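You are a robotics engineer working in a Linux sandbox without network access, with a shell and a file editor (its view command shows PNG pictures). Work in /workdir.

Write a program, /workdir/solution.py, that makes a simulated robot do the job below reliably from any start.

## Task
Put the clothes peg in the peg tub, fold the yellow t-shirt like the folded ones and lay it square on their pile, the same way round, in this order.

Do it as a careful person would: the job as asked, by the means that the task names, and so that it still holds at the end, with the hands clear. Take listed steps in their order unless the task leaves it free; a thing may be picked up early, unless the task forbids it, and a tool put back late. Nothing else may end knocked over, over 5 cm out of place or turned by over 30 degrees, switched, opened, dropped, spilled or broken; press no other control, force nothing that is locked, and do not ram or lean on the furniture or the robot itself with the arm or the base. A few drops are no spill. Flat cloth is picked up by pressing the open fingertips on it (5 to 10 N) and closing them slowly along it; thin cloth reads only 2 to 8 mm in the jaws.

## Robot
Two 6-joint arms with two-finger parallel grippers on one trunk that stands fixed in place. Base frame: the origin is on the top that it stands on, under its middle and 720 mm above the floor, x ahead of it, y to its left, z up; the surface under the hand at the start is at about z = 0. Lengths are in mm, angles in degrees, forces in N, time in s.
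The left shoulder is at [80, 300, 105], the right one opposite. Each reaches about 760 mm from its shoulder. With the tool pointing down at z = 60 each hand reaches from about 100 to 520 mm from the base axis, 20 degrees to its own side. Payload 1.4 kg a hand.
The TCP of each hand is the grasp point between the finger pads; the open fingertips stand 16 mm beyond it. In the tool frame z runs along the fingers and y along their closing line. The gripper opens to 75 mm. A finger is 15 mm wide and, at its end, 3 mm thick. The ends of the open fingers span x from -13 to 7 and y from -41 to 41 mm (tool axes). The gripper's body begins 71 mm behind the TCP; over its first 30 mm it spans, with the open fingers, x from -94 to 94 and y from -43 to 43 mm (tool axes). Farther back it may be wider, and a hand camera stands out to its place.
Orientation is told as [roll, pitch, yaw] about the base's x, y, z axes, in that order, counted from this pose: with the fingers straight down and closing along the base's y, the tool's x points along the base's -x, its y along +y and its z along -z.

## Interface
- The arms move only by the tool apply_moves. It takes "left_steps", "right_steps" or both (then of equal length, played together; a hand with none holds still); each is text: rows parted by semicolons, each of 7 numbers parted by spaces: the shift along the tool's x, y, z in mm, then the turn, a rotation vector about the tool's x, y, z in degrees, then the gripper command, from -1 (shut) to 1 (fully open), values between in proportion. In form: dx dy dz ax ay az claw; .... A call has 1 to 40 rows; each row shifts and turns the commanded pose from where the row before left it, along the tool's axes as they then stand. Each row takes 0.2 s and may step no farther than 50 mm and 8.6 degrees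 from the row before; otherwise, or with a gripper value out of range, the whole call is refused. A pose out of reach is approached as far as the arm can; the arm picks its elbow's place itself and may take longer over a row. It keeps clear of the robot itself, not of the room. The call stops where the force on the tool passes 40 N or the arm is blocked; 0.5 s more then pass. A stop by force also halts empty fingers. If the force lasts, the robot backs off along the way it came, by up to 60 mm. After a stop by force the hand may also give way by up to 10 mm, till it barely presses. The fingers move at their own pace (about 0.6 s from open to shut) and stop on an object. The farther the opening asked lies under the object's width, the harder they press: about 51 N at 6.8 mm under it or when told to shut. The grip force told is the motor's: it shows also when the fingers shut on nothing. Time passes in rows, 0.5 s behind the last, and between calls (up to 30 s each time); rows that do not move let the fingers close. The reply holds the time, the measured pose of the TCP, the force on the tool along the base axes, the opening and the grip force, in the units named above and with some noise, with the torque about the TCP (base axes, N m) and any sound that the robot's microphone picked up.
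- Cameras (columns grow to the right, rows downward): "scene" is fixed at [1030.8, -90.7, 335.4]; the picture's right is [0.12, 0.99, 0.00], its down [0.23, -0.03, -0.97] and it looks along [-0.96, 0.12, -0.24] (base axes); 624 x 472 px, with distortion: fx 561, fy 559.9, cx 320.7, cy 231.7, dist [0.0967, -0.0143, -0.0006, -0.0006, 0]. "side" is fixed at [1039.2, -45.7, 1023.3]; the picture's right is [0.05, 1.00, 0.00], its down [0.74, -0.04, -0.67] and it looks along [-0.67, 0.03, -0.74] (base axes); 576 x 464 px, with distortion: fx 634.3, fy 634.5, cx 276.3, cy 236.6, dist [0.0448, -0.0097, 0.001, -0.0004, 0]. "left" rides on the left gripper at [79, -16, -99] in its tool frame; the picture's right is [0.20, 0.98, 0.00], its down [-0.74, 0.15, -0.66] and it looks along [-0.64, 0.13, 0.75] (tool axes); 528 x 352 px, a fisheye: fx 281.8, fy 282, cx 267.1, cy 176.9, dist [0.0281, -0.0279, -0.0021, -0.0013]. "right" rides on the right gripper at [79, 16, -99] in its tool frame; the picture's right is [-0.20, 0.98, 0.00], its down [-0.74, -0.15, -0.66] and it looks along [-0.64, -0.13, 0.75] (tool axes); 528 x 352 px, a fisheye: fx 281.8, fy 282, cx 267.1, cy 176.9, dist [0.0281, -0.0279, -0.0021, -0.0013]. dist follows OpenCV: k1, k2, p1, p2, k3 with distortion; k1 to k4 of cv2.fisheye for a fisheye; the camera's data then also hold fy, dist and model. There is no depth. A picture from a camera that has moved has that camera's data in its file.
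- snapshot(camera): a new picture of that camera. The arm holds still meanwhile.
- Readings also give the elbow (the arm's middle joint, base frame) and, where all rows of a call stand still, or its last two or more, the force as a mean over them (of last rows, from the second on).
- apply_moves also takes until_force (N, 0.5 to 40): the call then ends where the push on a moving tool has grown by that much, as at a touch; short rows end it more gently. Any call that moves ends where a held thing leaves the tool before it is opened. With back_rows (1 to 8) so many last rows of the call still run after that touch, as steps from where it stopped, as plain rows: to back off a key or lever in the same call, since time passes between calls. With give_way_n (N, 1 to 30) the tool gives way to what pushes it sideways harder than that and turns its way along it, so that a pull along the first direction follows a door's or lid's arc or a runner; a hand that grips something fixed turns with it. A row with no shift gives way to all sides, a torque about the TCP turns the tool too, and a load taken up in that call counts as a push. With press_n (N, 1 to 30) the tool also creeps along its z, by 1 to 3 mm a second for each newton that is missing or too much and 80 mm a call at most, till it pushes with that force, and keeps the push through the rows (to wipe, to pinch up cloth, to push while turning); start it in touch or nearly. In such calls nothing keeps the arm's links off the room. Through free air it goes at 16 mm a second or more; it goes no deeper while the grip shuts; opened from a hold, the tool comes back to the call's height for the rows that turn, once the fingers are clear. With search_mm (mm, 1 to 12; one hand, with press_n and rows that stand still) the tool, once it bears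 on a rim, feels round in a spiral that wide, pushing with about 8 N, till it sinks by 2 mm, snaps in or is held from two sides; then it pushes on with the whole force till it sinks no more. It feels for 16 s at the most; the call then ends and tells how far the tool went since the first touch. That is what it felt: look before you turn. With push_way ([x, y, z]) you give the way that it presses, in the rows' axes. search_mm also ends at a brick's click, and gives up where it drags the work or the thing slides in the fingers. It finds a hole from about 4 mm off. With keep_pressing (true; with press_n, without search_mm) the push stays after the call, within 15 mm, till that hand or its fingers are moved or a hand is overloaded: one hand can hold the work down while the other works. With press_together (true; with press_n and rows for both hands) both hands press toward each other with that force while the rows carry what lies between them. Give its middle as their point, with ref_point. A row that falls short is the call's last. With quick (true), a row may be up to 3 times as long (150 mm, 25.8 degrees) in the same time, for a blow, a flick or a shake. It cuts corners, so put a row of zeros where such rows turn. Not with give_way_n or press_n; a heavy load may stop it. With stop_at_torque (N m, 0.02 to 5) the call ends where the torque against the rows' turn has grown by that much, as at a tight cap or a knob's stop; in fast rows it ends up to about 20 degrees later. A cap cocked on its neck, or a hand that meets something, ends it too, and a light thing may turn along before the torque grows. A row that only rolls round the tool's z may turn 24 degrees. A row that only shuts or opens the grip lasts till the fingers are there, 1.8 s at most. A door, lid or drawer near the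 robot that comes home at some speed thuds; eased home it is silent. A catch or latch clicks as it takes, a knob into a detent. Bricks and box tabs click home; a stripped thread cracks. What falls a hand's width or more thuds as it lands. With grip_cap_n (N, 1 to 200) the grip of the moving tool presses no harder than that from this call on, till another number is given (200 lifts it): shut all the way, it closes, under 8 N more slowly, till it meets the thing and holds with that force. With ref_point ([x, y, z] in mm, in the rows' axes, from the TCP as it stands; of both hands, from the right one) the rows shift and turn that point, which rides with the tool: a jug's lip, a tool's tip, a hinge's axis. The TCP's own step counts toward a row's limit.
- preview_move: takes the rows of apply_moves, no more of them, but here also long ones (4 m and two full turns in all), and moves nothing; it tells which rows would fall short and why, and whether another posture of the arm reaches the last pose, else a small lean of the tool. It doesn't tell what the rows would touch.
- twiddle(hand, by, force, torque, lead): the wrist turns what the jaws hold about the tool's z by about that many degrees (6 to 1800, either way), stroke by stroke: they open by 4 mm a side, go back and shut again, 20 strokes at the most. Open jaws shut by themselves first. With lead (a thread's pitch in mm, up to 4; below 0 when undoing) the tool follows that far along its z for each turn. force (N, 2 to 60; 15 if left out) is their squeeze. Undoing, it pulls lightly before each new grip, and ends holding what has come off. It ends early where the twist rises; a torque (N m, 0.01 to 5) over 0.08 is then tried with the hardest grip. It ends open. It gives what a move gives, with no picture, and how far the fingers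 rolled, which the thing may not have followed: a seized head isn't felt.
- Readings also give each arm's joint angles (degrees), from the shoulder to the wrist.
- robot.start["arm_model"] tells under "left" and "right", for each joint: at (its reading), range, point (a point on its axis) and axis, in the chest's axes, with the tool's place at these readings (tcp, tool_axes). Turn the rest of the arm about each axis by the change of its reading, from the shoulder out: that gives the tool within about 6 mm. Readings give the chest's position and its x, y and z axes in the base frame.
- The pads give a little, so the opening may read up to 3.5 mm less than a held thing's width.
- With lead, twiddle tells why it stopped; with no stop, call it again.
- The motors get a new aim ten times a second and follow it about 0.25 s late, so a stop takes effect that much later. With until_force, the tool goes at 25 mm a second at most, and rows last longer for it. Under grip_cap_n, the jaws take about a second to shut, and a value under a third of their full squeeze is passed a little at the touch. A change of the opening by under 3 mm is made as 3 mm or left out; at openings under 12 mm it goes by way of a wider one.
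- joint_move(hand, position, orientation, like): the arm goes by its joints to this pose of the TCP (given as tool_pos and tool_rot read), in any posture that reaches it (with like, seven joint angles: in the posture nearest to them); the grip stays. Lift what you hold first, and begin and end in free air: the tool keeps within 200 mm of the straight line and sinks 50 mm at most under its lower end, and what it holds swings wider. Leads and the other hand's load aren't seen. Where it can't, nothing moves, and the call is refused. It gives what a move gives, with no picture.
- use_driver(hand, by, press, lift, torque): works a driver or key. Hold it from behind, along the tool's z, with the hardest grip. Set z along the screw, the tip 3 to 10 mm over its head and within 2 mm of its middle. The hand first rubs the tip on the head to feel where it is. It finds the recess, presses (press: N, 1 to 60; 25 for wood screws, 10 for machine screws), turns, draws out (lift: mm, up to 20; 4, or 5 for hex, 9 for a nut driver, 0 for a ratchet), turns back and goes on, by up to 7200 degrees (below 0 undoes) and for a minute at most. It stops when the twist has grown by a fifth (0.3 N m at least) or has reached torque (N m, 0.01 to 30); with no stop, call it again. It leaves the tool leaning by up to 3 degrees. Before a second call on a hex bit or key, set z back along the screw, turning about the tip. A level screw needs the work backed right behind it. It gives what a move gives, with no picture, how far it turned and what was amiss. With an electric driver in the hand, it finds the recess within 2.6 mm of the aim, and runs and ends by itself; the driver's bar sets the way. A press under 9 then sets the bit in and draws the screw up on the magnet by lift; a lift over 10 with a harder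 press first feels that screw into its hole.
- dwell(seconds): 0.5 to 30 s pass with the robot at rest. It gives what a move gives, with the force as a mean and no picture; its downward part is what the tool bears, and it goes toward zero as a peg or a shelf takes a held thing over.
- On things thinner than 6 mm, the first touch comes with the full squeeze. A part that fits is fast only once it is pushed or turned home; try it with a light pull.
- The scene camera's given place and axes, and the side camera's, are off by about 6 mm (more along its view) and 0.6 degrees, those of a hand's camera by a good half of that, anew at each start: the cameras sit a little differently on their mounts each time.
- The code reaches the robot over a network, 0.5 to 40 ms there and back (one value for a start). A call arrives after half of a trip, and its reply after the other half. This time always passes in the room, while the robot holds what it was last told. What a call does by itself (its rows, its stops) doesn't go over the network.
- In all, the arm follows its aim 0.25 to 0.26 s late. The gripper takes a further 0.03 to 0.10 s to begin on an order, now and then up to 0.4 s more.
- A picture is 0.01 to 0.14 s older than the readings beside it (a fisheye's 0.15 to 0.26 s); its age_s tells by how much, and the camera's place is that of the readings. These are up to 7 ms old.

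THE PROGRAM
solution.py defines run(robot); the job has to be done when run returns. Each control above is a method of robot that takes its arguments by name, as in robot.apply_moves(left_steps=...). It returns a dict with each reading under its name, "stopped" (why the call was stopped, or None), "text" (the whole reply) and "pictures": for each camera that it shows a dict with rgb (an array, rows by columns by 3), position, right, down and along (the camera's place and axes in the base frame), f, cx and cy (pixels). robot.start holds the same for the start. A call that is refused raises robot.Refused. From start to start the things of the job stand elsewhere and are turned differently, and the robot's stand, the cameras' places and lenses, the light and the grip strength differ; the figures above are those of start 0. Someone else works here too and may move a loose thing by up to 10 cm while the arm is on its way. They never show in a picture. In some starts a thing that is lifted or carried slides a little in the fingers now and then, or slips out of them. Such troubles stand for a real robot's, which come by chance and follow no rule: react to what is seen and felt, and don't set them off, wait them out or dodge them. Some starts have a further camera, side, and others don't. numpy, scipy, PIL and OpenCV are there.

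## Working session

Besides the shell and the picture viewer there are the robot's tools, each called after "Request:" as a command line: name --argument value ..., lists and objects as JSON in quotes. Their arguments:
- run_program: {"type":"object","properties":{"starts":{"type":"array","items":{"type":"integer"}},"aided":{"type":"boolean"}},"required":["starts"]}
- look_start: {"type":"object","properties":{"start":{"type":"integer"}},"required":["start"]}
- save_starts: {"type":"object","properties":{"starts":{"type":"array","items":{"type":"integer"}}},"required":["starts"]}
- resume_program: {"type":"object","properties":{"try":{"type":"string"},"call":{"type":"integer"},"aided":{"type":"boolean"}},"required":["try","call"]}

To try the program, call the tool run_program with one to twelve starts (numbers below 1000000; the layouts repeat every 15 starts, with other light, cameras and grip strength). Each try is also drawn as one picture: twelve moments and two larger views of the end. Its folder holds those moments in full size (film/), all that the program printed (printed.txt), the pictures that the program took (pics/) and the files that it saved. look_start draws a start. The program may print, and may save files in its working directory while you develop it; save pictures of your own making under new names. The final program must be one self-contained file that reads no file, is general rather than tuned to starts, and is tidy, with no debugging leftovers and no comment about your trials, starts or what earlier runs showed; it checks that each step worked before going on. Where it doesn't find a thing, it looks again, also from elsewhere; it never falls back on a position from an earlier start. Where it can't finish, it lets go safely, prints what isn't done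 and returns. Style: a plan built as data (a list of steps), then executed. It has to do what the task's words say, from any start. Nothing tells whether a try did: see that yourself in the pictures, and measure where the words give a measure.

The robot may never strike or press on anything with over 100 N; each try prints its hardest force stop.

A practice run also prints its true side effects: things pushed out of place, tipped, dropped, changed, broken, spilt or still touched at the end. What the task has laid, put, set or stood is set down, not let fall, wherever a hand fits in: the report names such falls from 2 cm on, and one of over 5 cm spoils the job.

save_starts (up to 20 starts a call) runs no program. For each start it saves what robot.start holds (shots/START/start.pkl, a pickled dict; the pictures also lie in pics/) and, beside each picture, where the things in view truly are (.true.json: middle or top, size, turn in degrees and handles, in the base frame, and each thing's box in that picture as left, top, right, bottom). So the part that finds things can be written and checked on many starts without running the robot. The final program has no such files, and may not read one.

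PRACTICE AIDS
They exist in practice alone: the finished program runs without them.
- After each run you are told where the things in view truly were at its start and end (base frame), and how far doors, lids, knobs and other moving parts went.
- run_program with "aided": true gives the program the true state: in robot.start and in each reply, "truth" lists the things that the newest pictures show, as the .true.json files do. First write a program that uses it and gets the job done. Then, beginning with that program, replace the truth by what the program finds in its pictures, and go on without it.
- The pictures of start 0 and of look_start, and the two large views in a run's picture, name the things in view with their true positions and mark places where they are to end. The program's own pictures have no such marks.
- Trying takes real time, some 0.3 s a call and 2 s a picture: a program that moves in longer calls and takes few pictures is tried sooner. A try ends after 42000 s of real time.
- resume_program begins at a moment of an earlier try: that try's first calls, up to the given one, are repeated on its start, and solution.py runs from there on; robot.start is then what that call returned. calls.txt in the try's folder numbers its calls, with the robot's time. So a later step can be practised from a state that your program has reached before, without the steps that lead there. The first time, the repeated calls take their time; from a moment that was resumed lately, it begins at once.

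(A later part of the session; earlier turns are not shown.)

Request:
run_program --starts '[312,313,314,315,316,317,318,319,320,321,322,323]'

```text
start 312: the program ran to its end; ended at 316 s after 242 calls; force stops 0; side effects: none; picture: runs/089_start312/film.png
truly, at the start (base frame, mm): clothes peg middle [420.0, -144.0, 9.0], turned -140.0 degrees; tub top [239.0, -137.0, 4.0], turned 77.0 degrees; yellow t-shirt middle [257.0, 174.0, 26.0], its own corners (two of the hem, then the upper outer ends) [[303.0, 212.0, 6.0], [292.0, 160.0, 2.0], [238.0, 203.0, 1.0], [302.0, 35.0, 7.0]], the middle of its top edge [230.0, 126.0, 2.0], 20% lying open; peg tub middle [239.0, -137.0, 25.0], turned 77.0 degrees; price sign middle [363.0, -535.0, 48.0], turned 90.0 degrees; coin plate middle [415.0, -535.0, 38.0], turned 90.0 degrees; parts block middle [383.0, -535.0, 24.0], turned 90.0 degrees; centre rod middle [310.0, -535.0, 70.0], turned 90.0 degrees; chute plate middle [475.0, -535.0, 35.0], turned 90.0 degrees; dosing wheel middle [213.0, -535.0, 21.0], turned 90.0 degrees; folded yellow t-shirt middle [204.0, 546.0, 31.0], turned 112.0 degrees; folded yellow t-shirt middle [208.0, 552.0, 52.0], turned 111.0 degrees; folded yellow t-shirt middle [207.0, 551.0, 10.0], turned 109.0 degrees; coin box middle [392.0, -661.0, 51.0], turned 105.0 degrees
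truly, at the end (base frame, mm): clothes peg middle [235.0, -140.0, 13.0], turned -106.0 degrees; tub top [236.0, -137.0, 4.0], turned 77.0 degrees; yellow t-shirt middle [233.0, 552.0, 76.0], its own corners (two of the hem, then the upper outer ends) [[147.0, 486.0, 68.0], [135.0, 553.0, 67.0], [248.0, 559.0, 96.0], [245.0, 587.0, 69.0]], the middle of its top edge [127.0, 514.0, 78.0], 27% lying open; peg tub middle [236.0, -137.0, 25.0], turned 77.0 degrees; centre rod middle [310.0, -535.0, 70.0], turned 90.0 degrees
truly, parts that move: window handle turns from 0 (shut) to 90 (open) degrees: 0 at the start, 0 to 0 on the way, 0 at the end
The t-shirt is taken up anew: something is in the way of the right hand.
The job is done.

start 313: the program ran to its end; ended at 874 s after 665 calls; force stops 0; side effects: none; picture: runs/089_start313/film.png
truly, at the start (base frame, mm): clothes peg middle [417.0, -224.0, 9.0], turned -88.0 degrees; tub top [357.0, -58.0, 4.0], turned 11.0 degrees; yellow t-shirt middle [217.0, 256.0, 26.0], its own corners (two of the hem, then the upper outer ends) [[265.0, 293.0, 6.0], [251.0, 241.0, 2.0], [199.0, 286.0, 1.0], [257.0, 116.0, 7.0]], the middle of its top edge [189.0, 209.0, 2.0], 20% lying open; price sign middle [363.0, -535.0, 48.0], turned 90.0 degrees; coin plate middle [415.0, -535.0, 38.0], turned 90.0 degrees; parts block middle [383.0, -535.0, 24.0], turned 90.0 degrees; centre rod middle [310.0, -535.0, 70.0], turned 90.0 degrees; peg tub middle [357.0, -58.0, 25.0], turned 11.0 degrees; chute plate middle [475.0, -535.0, 35.0], turned 90.0 degrees; folded yellow t-shirt middle [341.0, 583.0, 31.0], turned 110.0 degrees; folded yellow t-shirt middle [345.0, 590.0, 52.0], turned 109.0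 degrees; folded yellow t-shirt middle [343.0, 588.0, 10.0], turned 108.0 degrees; dosing wheel middle [213.0, -535.0, 21.0], turned 90.0 degrees; coin box middle [392.0, -661.0, 51.0], turned 105.0 degrees; domed lid middle [248.0, -665.0, 24.0], turned 90.0 degrees
truly, at the end (base frame, mm): clothes peg middle [357.0, -60.0, 13.0], turned -170.0 degrees; tub top [359.0, -62.0, 4.0], turned 11.0 degrees; yellow t-shirt middle [353.0, 593.0, 77.0], its own corners (two of the hem, then the upper outer ends) [[319.0, 529.0, 70.0], [314.0, 618.0, 68.0], [367.0, 595.0, 78.0], [356.0, 629.0, 68.0]], the middle of its top edge [230.0, 564.0, 65.0], 27% lying open; peg tub middle [359.0, -62.0, 25.0], turned 11.0 degrees; centre rod middle [310.0, -535.0, 70.0], turned 90.0 degrees
truly, parts that move: window handle turns from 0 (shut) to 90 (open) degrees: 0 at the start, 0 to 0 on the way, 0 at the end
Trouble: the t-shirt's sides aren't folded in.
The t-shirt is taken up anew: the right hand caught no cloth.
The t-shirt is taken up anew: the right hand caught no cloth.
The t-shirt is taken up anew: something is in the way of the right hand.
Trouble: the folded t-shirt's collar doesn't lie smooth.
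The job is done.

start 314: the program ran to its end; ended at 291 s after 220 calls; force stops 0; side effects: none; picture: runs/089_start314/film.png
truly, at the start (base frame, mm): clothes peg middle [390.0, -262.0, 9.0], turned -143.0 degrees; tub top [250.0, -352.0, 4.0], turned -83.0 degrees; yellow t-shirt middle [203.0, -73.0, 26.0], its own corners (two of the hem, then the upper outer ends) [[261.0, -60.0, 6.0], [227.0, -102.0, 2.0], [199.0, -39.0, 1.0], [180.0, -218.0, 7.0]], the middle of its top edge [157.0, -105.0, 2.0], 20% lying open; folded yellow t-shirt middle [323.0, 239.0, 52.0], turned 94.0 degrees; folded yellow t-shirt middle [316.0, 229.0, 31.0], turned 96.0 degrees; folded yellow t-shirt middle [320.0, 238.0, 10.0], turned 93.0 degrees; peg tub middle [250.0, -352.0, 25.0], turned -83.0 degrees
truly, at the end (base frame, mm): clothes peg middle [258.0, -352.0, 13.0], turned -170.0 degrees; tub top [252.0, -352.0, 4.0], turned -83.0 degrees; yellow t-shirt middle [321.0, 230.0, 77.0], its own corners (two of the hem, then the upper outer ends) [[228.0, 196.0, 66.0], [249.0, 258.0, 67.0], [307.0, 238.0, 83.0], [346.0, 219.0, 68.0]], the middle of its top edge [208.0, 236.0, 66.0], 26% lying open; folded yellow t-shirt middle [310.0, 232.0, 52.0], turned 93.0 degrees; folded yellow t-shirt middle [302.0, 234.0, 31.0], turned 94.0 degrees; folded yellow t-shirt middle [305.0, 238.0, 10.0], turned 92.0 degrees; peg tub middle [252.0, -352.0, 25.0], turned -83.0 degrees
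The job is done.

start 315: the program ran to its end; ended at 1508 s after 1157 calls; force stops 0; side effects: none; picture: runs/089_start315/film.png
truly, at the start (base frame, mm): clothes peg middle [438.0, -93.0, 9.0], turned 17.0 degrees; tub top [285.0, -222.0, 4.0], turned 76.0 degrees; yellow t-shirt middle [300.0, 235.0, 26.0], its own corners (two of the hem, then the upper outer ends) [[351.0, 266.0, 6.0], [332.0, 216.0, 2.0], [285.0, 267.0, 1.0], [324.0, 91.0, 7.0]], the middle of its top edge [266.0, 191.0, 2.0], 21% lying open; peg tub middle [285.0, -222.0, 25.0], turned 76.0 degrees; price sign middle [363.0, -535.0, 48.0], turned 90.0 degrees; coin plate middle [415.0, -535.0, 38.0], turned 90.0 degrees; parts block middle [383.0, -535.0, 24.0], turned 90.0 degrees; centre rod middle [310.0, -535.0, 70.0], turned 90.0 degrees; chute plate middle [475.0, -535.0, 35.0], turned 90.0 degrees; dosing wheel middle [213.0, -535.0, 21.0], turned 90.0 degrees; folded yellow t-shirt middle [216.0, 572.0, 31.0], turned 102.0 degrees; folded yellow t-shirt middle [222.0, 584.0, 52.0], turned 101.0 degrees; folded yellow t-shirt middle [220.0, 579.0, 10.0], turned 99.0 degrees; coin box middle [392.0, -661.0, 51.0], turned 105.0 degrees; domed lid middle [248.0, -665.0, 24.0], turned 90.0 degrees
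truly, at the end (base frame, mm): clothes peg middle [281.0, -212.0, 13.0], turned -13.0 degrees; tub top [283.0, -217.0, 4.0], turned 76.0 degrees; yellow t-shirt middle [241.0, 587.0, 77.0], its own corners (two of the hem, then the upper outer ends) [[172.0, 548.0, 72.0], [134.0, 614.0, 68.0], [263.0, 562.0, 89.0], [261.0, 550.0, 94.0]], the middle of its top edge [115.0, 583.0, 67.0], 26% lying open; peg tub middle [283.0, -217.0, 25.0], turned 76.0 degrees; centre rod middle [310.0, -535.0, 70.0], turned 90.0 degrees; price sign middle [363.0, -535.0, 48.0], turned 90.0 degrees
truly, parts that move: window handle turns from 0 (shut) to 90 (open) degrees: 0 at the start, 0 to 0 on the way, 0 at the end
The t-shirt is taken up anew: the right hand caught no cloth.
The t-shirt is taken up anew: the right hand caught no cloth.
The t-shirt is taken up anew: the right hand caught no cloth.
The t-shirt is taken up anew: the right hand caught no cloth.
The t-shirt is taken up anew: the right hand holds no cloth.
The t-shirt is taken up anew: the left hand caught no cloth.
The t-shirt is taken up anew: the right hand caught no cloth.
The job is done.

start 316: the program ran to its end; ended at 329 s after 252 calls; force stops 1, the hardest at 40 N; side effects: none; picture: runs/089_start316/film.png
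truly, at the start (base frame, mm): clothes peg middle [396.0, -100.0, 9.0], turned 107.0 degrees; tub top [283.0, -115.0, 4.0], turned -83.0 degrees; yellow t-shirt middle [275.0, 207.0, 26.0], its own corners (two of the hem, then the upper outer ends) [[329.0, 232.0, 6.0], [304.0, 184.0, 2.0], [264.0, 240.0, 1.0], [281.0, 61.0, 7.0]], the middle of its top edge [236.0, 167.0, 2.0], 20% lying open; peg tub middle [283.0, -115.0, 25.0], turned -83.0 degrees; folded yellow t-shirt middle [253.0, 509.0, 31.0], turned 116.0 degrees; folded yellow t-shirt middle [256.0, 515.0, 52.0], turned 115.0 degrees; folded yellow t-shirt middle [255.0, 517.0, 10.0], turned 113.0 degrees; chute plate middle [425.0, -585.0, 35.0], turned 90.0 degrees; coin plate middle [365.0, -585.0, 38.0], turned 90.0 degrees; price sign middle [313.0, -585.0, 48.0], turned 90.0 degrees; parts block middle [333.0, -585.0, 24.0], turned 90.0 degrees; centre rod middle [260.0, -585.0, 70.0], turned 90.0 degrees; dosing wheel middle [163.0, -585.0, 21.0], turned 90.0 degrees; coin box middle [342.0, -711.0, 51.0], turned 105.0 degrees
truly, at the end (base frame, mm): clothes peg middle [277.0, -116.0, 13.0], turned 7.0 degrees; tub top [282.0, -115.0, 4.0], turned -83.0 degrees; yellow t-shirt middle [279.0, 513.0, 75.0], its own corners (two of the hem, then the upper outer ends) [[223.0, 438.0, 70.0], [222.0, 501.0, 72.0], [241.0, 504.0, 67.0], [296.0, 554.0, 67.0]], the middle of its top edge [161.0, 453.0, 58.0], 29% lying open; peg tub middle [282.0, -115.0, 25.0], turned -83.0 degrees; folded yellow t-shirt middle [271.0, 512.0, 52.0], turned 112.0 degrees; folded yellow t-shirt middle [267.0, 507.0, 31.0], turned 113.0 degrees
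The pile is pushed anew: a move was cut short (stopped in row 4 (left hand): the force on the tool passed its limit at 40 N (the readings are from after the stop); the commanded pose is now the measured one).
The job is done.

start 317: the program ran to its end; ended at 604 s after 453 calls; force stops 0; side effects: none; picture: runs/089_start317/film.png
truly, at the start (base frame, mm): clothes peg middle [441.0, -139.0, 9.0], turned -84.0 degrees; tub top [193.0, -6.0, 4.0], turned 173.0 degrees; yellow t-shirt middle [290.0, 246.0, 26.0], its own corners (two of the hem, then the upper outer ends) [[342.0, 276.0, 6.0], [322.0, 226.0, 2.0], [276.0, 278.0, 1.0], [310.0, 102.0, 7.0]], the middle of its top edge [255.0, 203.0, 2.0], 20% lying open; price sign middle [363.0, -535.0, 48.0], turned 90.0 degrees; coin plate middle [415.0, -535.0, 38.0], turned 90.0 degrees; parts block middle [383.0, -535.0, 24.0], turned 90.0 degrees; chute plate middle [475.0, -535.0, 35.0], turned 90.0 degrees; centre rod middle [310.0, -535.0, 70.0], turned 90.0 degrees; folded yellow t-shirt middle [237.0, 533.0, 52.0], turned 70.0 degrees; folded yellow t-shirt middle [232.0, 532.0, 31.0], turned 71.0 degrees; folded yellow t-shirt middle [239.0, 534.0, 10.0], turned 68.0 degrees; dosing wheel middle [213.0, -535.0, 21.0], turned 90.0 degrees; peg tub middle [193.0, -6.0, 25.0], turned 173.0 degrees; coin box middle [392.0, -661.0, 51.0], turned 105.0 degrees; domed lid middle [248.0, -665.0, 24.0], turned 90.0 degrees
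truly, at the end (base frame, mm): clothes peg middle [195.0, -5.0, 13.0], turned -102.0 degrees; tub top [194.0, -9.0, 4.0], turned 173.0 degrees; yellow t-shirt middle [254.0, 530.0, 76.0], its own corners (two of the hem, then the upper outer ends) [[159.0, 530.0, 66.0], [187.0, 595.0, 68.0], [229.0, 508.0, 93.0], [247.0, 543.0, 67.0]], the middle of its top edge [136.0, 562.0, 66.0], 27% lying open; peg tub middle [194.0, -9.0, 25.0], turned 173.0 degrees; centre rod middle [310.0, -535.0, 70.0], turned 90.0 degrees; price sign middle [363.0, -535.0, 48.0], turned 90.0 degrees
truly, parts that move: window handle turns from 0 (shut) to 90 (open) degrees: 0 at the start, 0 to 0 on the way, 0 at the end
The t-shirt is taken up anew: the right hand caught no cloth.
The job is done.

start 318: the program ran to its end; ended at 1660 s after 1240 calls; force stops 0; side effects: st tee is still touched; picture: runs/089_start318/film.png
truly, at the start (base frame, mm): clothes peg middle [292.0, -249.0, 9.0], turned -141.0 degrees; tub top [304.0, -72.0, 4.0], turned 103.0 degrees; yellow t-shirt middle [313.0, 272.0, 26.0], its own corners (two of the hem, then the upper outer ends) [[365.0, 302.0, 6.0], [345.0, 252.0, 2.0], [300.0, 304.0, 1.0], [333.0, 128.0, 7.0]], the middle of its top edge [278.0, 229.0, 2.0], 20% lying open; price sign middle [363.0, -535.0, 48.0], turned 90.0 degrees; coin plate middle [415.0, -535.0, 38.0], turned 90.0 degrees; parts block middle [383.0, -535.0, 24.0], turned 90.0 degrees; chute plate middle [475.0, -535.0, 35.0], turned 90.0 degrees; centre rod middle [310.0, -535.0, 70.0], turned 90.0 degrees; peg tub middle [304.0, -72.0, 25.0], turned 103.0 degrees; folded yellow t-shirt middle [198.0, 532.0, 52.0], turned 85.0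 degrees; folded yellow t-shirt middle [194.0, 530.0, 31.0], turned 86.0 degrees; dosing wheel middle [213.0, -535.0, 21.0], turned 90.0 degrees; folded yellow t-shirt middle [200.0, 538.0, 10.0], turned 83.0 degrees; coin box middle [392.0, -661.0, 51.0], turned 105.0 degrees; domed lid middle [248.0, -665.0, 24.0], turned 90.0 degrees
truly, at the end (base frame, mm): clothes peg middle [304.0, -77.0, 17.0], turned -165.0 degrees; tub top [303.0, -77.0, 8.0], turned 103.0 degrees; yellow t-shirt middle [250.0, 34.0, 12.0], its own corners (two of the hem, then the upper outer ends) [[56.0, -42.0, 20.0], [78.0, 48.0, 13.0], [431.0, 137.0, 25.0], [244.0, -37.0, 4.0]], the middle of its top edge [422.0, 19.0, 2.0], 48% lying open; peg tub middle [304.0, -79.0, 29.0], turned 103.0 degrees; centre rod middle [310.0, -535.0, 70.0], turned 90.0 degrees; price sign middle [363.0, -535.0, 48.0], turned 90.0 degrees
truly, parts that move: window handle turns from 0 (shut) to 90 (open) degrees: 0 at the start, 0 to 0 on the way, 0 at the end
The t-shirt is taken up anew: the left hand caught no cloth.
The t-shirt is taken up anew: a move was cut short (stopped in row 7 (right hand): the held thing left the tool; the commanded pose is now the measured one).
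Trouble: the t-shirt doesn't lie spread out.
Trouble: the t-shirt doesn't lie spread out.
Trouble: the t-shirt doesn't lie spread out.
Not done: spread the t-shirt out; fold the t-shirt's sides in; draw the collar on to the table; fold the t-shirt in half; get the t-shirt folded like those on the pile; bring the pile within reach of both hands; take up the folded t-shirt; lay the t-shirt on the pile; pat the t-shirt smooth; get the t-shirt square on the pile.

start 319: the program ran to its end; ended at 312 s after 234 calls; force stops 0; side effects: none; picture: runs/089_start319/film.png
truly, at the start (base frame, mm): clothes peg middle [330.0, -42.0, 9.0], turned 71.0 degrees; tub top [459.0, -180.0, 4.0], turned 176.0 degrees; yellow t-shirt middle [303.0, 218.0, 26.0], its own corners (two of the hem, then the upper outer ends) [[353.0, 251.0, 6.0], [335.0, 200.0, 2.0], [287.0, 249.0, 1.0], [331.0, 75.0, 7.0]], the middle of its top edge [270.0, 173.0, 2.0], 20% lying open; peg tub middle [459.0, -180.0, 25.0], turned 176.0 degrees; price sign middle [363.0, -535.0, 48.0], turned 90.0 degrees; coin plate middle [415.0, -535.0, 38.0], turned 90.0 degrees; parts block middle [383.0, -535.0, 24.0], turned 90.0 degrees; chute plate middle [475.0, -535.0, 35.0], turned 90.0 degrees; centre rod middle [310.0, -535.0, 70.0], turned 90.0 degrees; dosing wheel middle [213.0, -535.0, 21.0], turned 90.0 degrees; folded yellow t-shirt middle [244.0, 624.0, 52.0], turned 60.0 degrees; folded yellow t-shirt middle [238.0, 619.0, 31.0], turned 61.0 degrees; coin box middle [392.0, -661.0, 51.0], turned 105.0 degrees; folded yellow t-shirt middle [246.0, 622.0, 10.0], turned 58.0 degrees; domed lid middle [248.0, -665.0, 24.0], turned 90.0 degrees
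truly, at the end (base frame, mm): clothes peg middle [464.0, -178.0, 13.0], turned -6.0 degrees; tub top [460.0, -180.0, 4.0], turned 175.0 degrees; yellow t-shirt middle [251.0, 612.0, 77.0], its own corners (two of the hem, then the upper outer ends) [[166.0, 573.0, 67.0], [183.0, 675.0, 66.0], [249.0, 605.0, 91.0], [234.0, 624.0, 70.0]], the middle of its top edge [139.0, 655.0, 67.0], 27% lying open; peg tub middle [460.0, -180.0, 25.0], turned 175.0 degrees; centre rod middle [310.0, -535.0, 70.0], turned 90.0 degrees; price sign middle [363.0, -535.0, 48.0], turned 90.0 degrees
truly, parts that move: window handle turns from 0 (shut) to 90 (open) degrees: 0 at the start, 0 to 0 on the way, 0 at the end
The job is done.

start 320: the program ran to its end; ended at 97 s after 92 calls; force stops 0; side effects: none; picture: runs/089_start320/film.png
truly, at the start (base frame, mm): clothes peg middle [381.0, -64.0, 9.0], turned -85.0 degrees; tub top [251.0, -104.0, 4.0], turned -49.0 degrees; yellow t-shirt middle [300.0, 264.0, 26.0], its own corners (two of the hem, then the upper outer ends) [[357.0, 282.0, 6.0], [326.0, 238.0, 2.0], [294.0, 299.0, 1.0], [287.0, 119.0, 7.0]], the middle of its top edge [256.0, 230.0, 2.0], 20% lying open; price sign middle [363.0, -535.0, 48.0], turned 90.0 degrees; coin plate middle [415.0, -535.0, 38.0], turned 90.0 degrees; parts block middle [383.0, -535.0, 24.0], turned 90.0 degrees; centre rod middle [310.0, -535.0, 70.0], turned 90.0 degrees; chute plate middle [475.0, -535.0, 35.0], turned 90.0 degrees; peg tub middle [251.0, -104.0, 25.0], turned -49.0 degrees; dosing wheel middle [213.0, -535.0, 21.0], turned 90.0 degrees; folded yellow t-shirt middle [211.0, 564.0, 31.0], turned 121.0 degrees; folded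 yellow t-shirt middle [213.0, 570.0, 52.0], turned 120.0 degrees; folded yellow t-shirt middle [213.0, 572.0, 10.0], turned 118.0 degrees; coin box middle [392.0, -661.0, 51.0], turned 105.0 degrees; domed lid middle [248.0, -665.0, 24.0], turned 90.0 degrees
truly, at the end (base frame, mm): clothes peg middle [381.0, -64.0, 9.0], turned -85.0 degrees; tub top [251.0, -104.0, 4.0], turned -49.0 degrees; yellow t-shirt middle [300.0, 264.0, 26.0], its own corners (two of the hem, then the upper outer ends) [[357.0, 282.0, 6.0], [326.0, 238.0, 2.0], [294.0, 299.0, 1.0], [287.0, 119.0, 7.0]], the middle of its top edge [256.0, 230.0, 2.0], 20% lying open; peg tub middle [251.0, -104.0, 25.0], turned -49.0 degrees; centre rod middle [310.0, -535.0, 70.0], turned 90.0 degrees; price sign middle [363.0, -535.0, 48.0], turned 90.0 degrees
truly, parts that move: window handle turns from 0 (shut) to 90 (open) degrees: 0 at the start, 0 to 0 on the way, 0 at the end
Trouble: a move was cut short (out of reach).
Trouble: a move was cut short (out of reach).
Trouble: a move was cut short (out of reach).
Trouble: a move was cut short (out of reach).
Trouble: a move was cut short (out of reach).
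Trouble: a move was cut short (out of reach).
Not done: put the clothes peg in the peg tub; set the peg tub aside; slide the pile out of the way; spread the t-shirt out; fold the t-shirt's sides in; draw the collar on to the table; fold the t-shirt in half; get the t-shirt folded like those on the pile; bring the pile within reach of both hands; take up the folded t-shirt; lay the t-shirt on the pile; pat the t-shirt smooth; get the t-shirt square on the pile.

start 321: the program ran to its end; ended at 299 s after 225 calls; force stops 0; side effects: none; picture: runs/089_start321/film.png
truly, at the start (base frame, mm): clothes peg middle [397.0, -127.0, 9.0], turned 177.0 degrees; tub top [140.0, -86.0, 4.0], turned 65.0 degrees; yellow t-shirt middle [302.0, 233.0, 26.0], its own corners (two of the hem, then the upper outer ends) [[361.0, 239.0, 6.0], [322.0, 202.0, 2.0], [302.0, 268.0, 1.0], [260.0, 93.0, 7.0]], the middle of its top edge [252.0, 208.0, 2.0], 20% lying open; price sign middle [363.0, -535.0, 48.0], turned 90.0 degrees; coin plate middle [415.0, -535.0, 38.0], turned 90.0 degrees; folded yellow t-shirt middle [315.0, 529.0, 52.0], turned 81.0 degrees; folded yellow t-shirt middle [311.0, 531.0, 31.0], turned 82.0 degrees; parts block middle [383.0, -535.0, 24.0], turned 90.0 degrees; centre rod middle [310.0, -535.0, 70.0], turned 90.0 degrees; chute plate middle [475.0, -535.0, 35.0], turned 90.0 degrees; folded yellow t-shirt middle [317.0, 538.0, 10.0], turned 80.0 degrees; dosing wheel middle [213.0, -535.0, 21.0], turned 90.0 degrees; peg tub middle [140.0, -86.0, 25.0], turned 65.0 degrees; coin box middle [392.0, -661.0, 51.0], turned 105.0 degrees; domed lid middle [248.0, -665.0, 24.0], turned 90.0 degrees
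truly, at the end (base frame, mm): clothes peg middle [146.0, -98.0, 13.0], turned -116.0 degrees; tub top [148.0, -90.0, 4.0], turned 65.0 degrees; yellow t-shirt middle [335.0, 515.0, 78.0], its own corners (two of the hem, then the upper outer ends) [[248.0, 494.0, 74.0], [253.0, 545.0, 68.0], [308.0, 478.0, 96.0], [362.0, 522.0, 67.0]], the middle of its top edge [229.0, 530.0, 68.0], 25% lying open; peg tub middle [148.0, -90.0, 25.0], turned 65.0 degrees; folded yellow t-shirt middle [311.0, 520.0, 52.0], turned 73.0 degrees; centre rod middle [310.0, -535.0, 70.0], turned 90.0 degrees; folded yellow t-shirt middle [308.0, 522.0, 31.0], turned 73.0 degrees
truly, parts that move: window handle turns from 0 (shut) to 90 (open) degrees: 0 at the start, 0 to 0 on the way, 0 at the end
Trouble: the hands didn't catch all layers of the folded t-shirt.
The job is done.

start 322: the program ran to its end; ended at 324 s after 235 calls; force stops 0; side effects: none; picture: runs/089_start322/film.png
truly, at the start (base frame, mm): clothes peg middle [348.0, -465.0, 9.0], turned -73.0 degrees; tub top [266.0, -316.0, 4.0], turned 75.0 degrees; yellow t-shirt middle [206.0, -28.0, 26.0], its own corners (two of the hem, then the upper outer ends) [[264.0, -13.0, 6.0], [231.0, -56.0, 2.0], [201.0, 6.0, 1.0], [188.0, -173.0, 7.0]], the middle of its top edge [161.0, -61.0, 2.0], 20% lying open; folded yellow t-shirt middle [285.0, 341.0, 52.0], turned 65.0 degrees; folded yellow t-shirt middle [280.0, 337.0, 31.0], turned 66.0 degrees; folded yellow t-shirt middle [287.0, 339.0, 10.0], turned 64.0 degrees; centre rod middle [260.0, -785.0, 70.0], turned 90.0 degrees; dosing wheel middle [163.0, -785.0, 21.0], turned 90.0 degrees; parts block middle [333.0, -785.0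, 24.0], turned 90.0 degrees; domed lid middle [198.0, -915.0, 24.0], turned 90.0 degrees; peg tub middle [266.0, -316.0, 25.0], turned 75.0 degrees; coin box middle [342.0, -911.0, 51.0], turned 105.0 degrees
truly, at the end (base frame, mm): clothes peg middle [259.0, -314.0, 13.0], turned -15.0 degrees; tub top [264.0, -313.0, 4.0], turned 74.0 degrees; yellow t-shirt middle [297.0, 316.0, 76.0], its own corners (two of the hem, then the upper outer ends) [[217.0, 336.0, 68.0], [268.0, 375.0, 67.0], [260.0, 309.0, 90.0], [296.0, 308.0, 68.0]], the middle of its top edge [190.0, 372.0, 63.0], 26% lying open; folded yellow t-shirt middle [294.0, 319.0, 52.0], turned 65.0 degrees; folded yellow t-shirt middle [292.0, 323.0, 31.0], turned 66.0 degrees; peg tub middle [264.0, -313.0, 25.0], turned 74.0 degrees; folded yellow t-shirt middle [297.0, 322.0, 10.0], turned 64.0 degrees
truly, parts that move: window handle turns from 0 (shut) to 90 (open) degrees: 0 at the start, 0 to 0 on the way, 0 at the end
The job is done.

start 323: the program ran to its end; ended at 292 s after 223 calls; force stops 0; side effects: none; picture: runs/089_start323/film.png
truly, at the start (base frame, mm): clothes peg middle [486.0, -260.0, 9.0], turned 110.0 degrees; tub top [327.0, -165.0, 4.0], turned 27.0 degrees; yellow t-shirt middle [279.0, 263.0, 26.0], its own corners (two of the hem, then the upper outer ends) [[337.0, 276.0, 6.0], [303.0, 234.0, 2.0], [275.0, 297.0, 1.0], [254.0, 119.0, 7.0]], the middle of its top edge [232.0, 232.0, 2.0], 21% lying open; peg tub middle [327.0, -165.0, 25.0], turned 27.0 degrees; price sign middle [363.0, -535.0, 48.0], turned 90.0 degrees; coin plate middle [415.0, -535.0, 38.0], turned 90.0 degrees; parts block middle [383.0, -535.0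, 24.0], turned 90.0 degrees; chute plate middle [475.0, -535.0, 35.0], turned 90.0 degrees; centre rod middle [310.0, -535.0, 70.0], turned 90.0 degrees; folded yellow t-shirt middle [264.0, 559.0, 52.0], turned 65.0 degrees; folded yellow t-shirt middle [259.0, 555.0, 31.0], turned 67.0 degrees; folded yellow t-shirt middle [266.0, 557.0, 10.0], turned 64.0 degrees; dosing wheel middle [213.0, -535.0, 21.0], turned 90.0 degrees; coin box middle [392.0, -661.0, 51.0], turned 105.0 degrees; domed lid middle [248.0, -665.0, 24.0], turned 90.0 degrees
truly, at the end (base frame, mm): clothes peg middle [335.0, -160.0, 13.0], turned -153.0 degrees; tub top [334.0, -160.0, 4.0], turned 27.0 degrees; yellow t-shirt middle [282.0, 549.0, 77.0], its own corners (two of the hem, then the upper outer ends) [[193.0, 550.0, 76.0], [228.0, 584.0, 72.0], [260.0, 512.0, 80.0], [307.0, 532.0, 67.0]], the middle of its top edge [173.0, 604.0, 65.0], 27% lying open; peg tub middle [334.0, -160.0, 25.0], turned 27.0 degrees; centre rod middle [310.0, -535.0, 70.0], turned 90.0 degrees; price sign middle [363.0, -535.0, 48.0], turned 90.0 degrees
truly, parts that move: window handle turns from 0 (shut) to 90 (open) degrees: 0 at the start, 0 to 0 on the way, 0 at the end
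The job is done.
```

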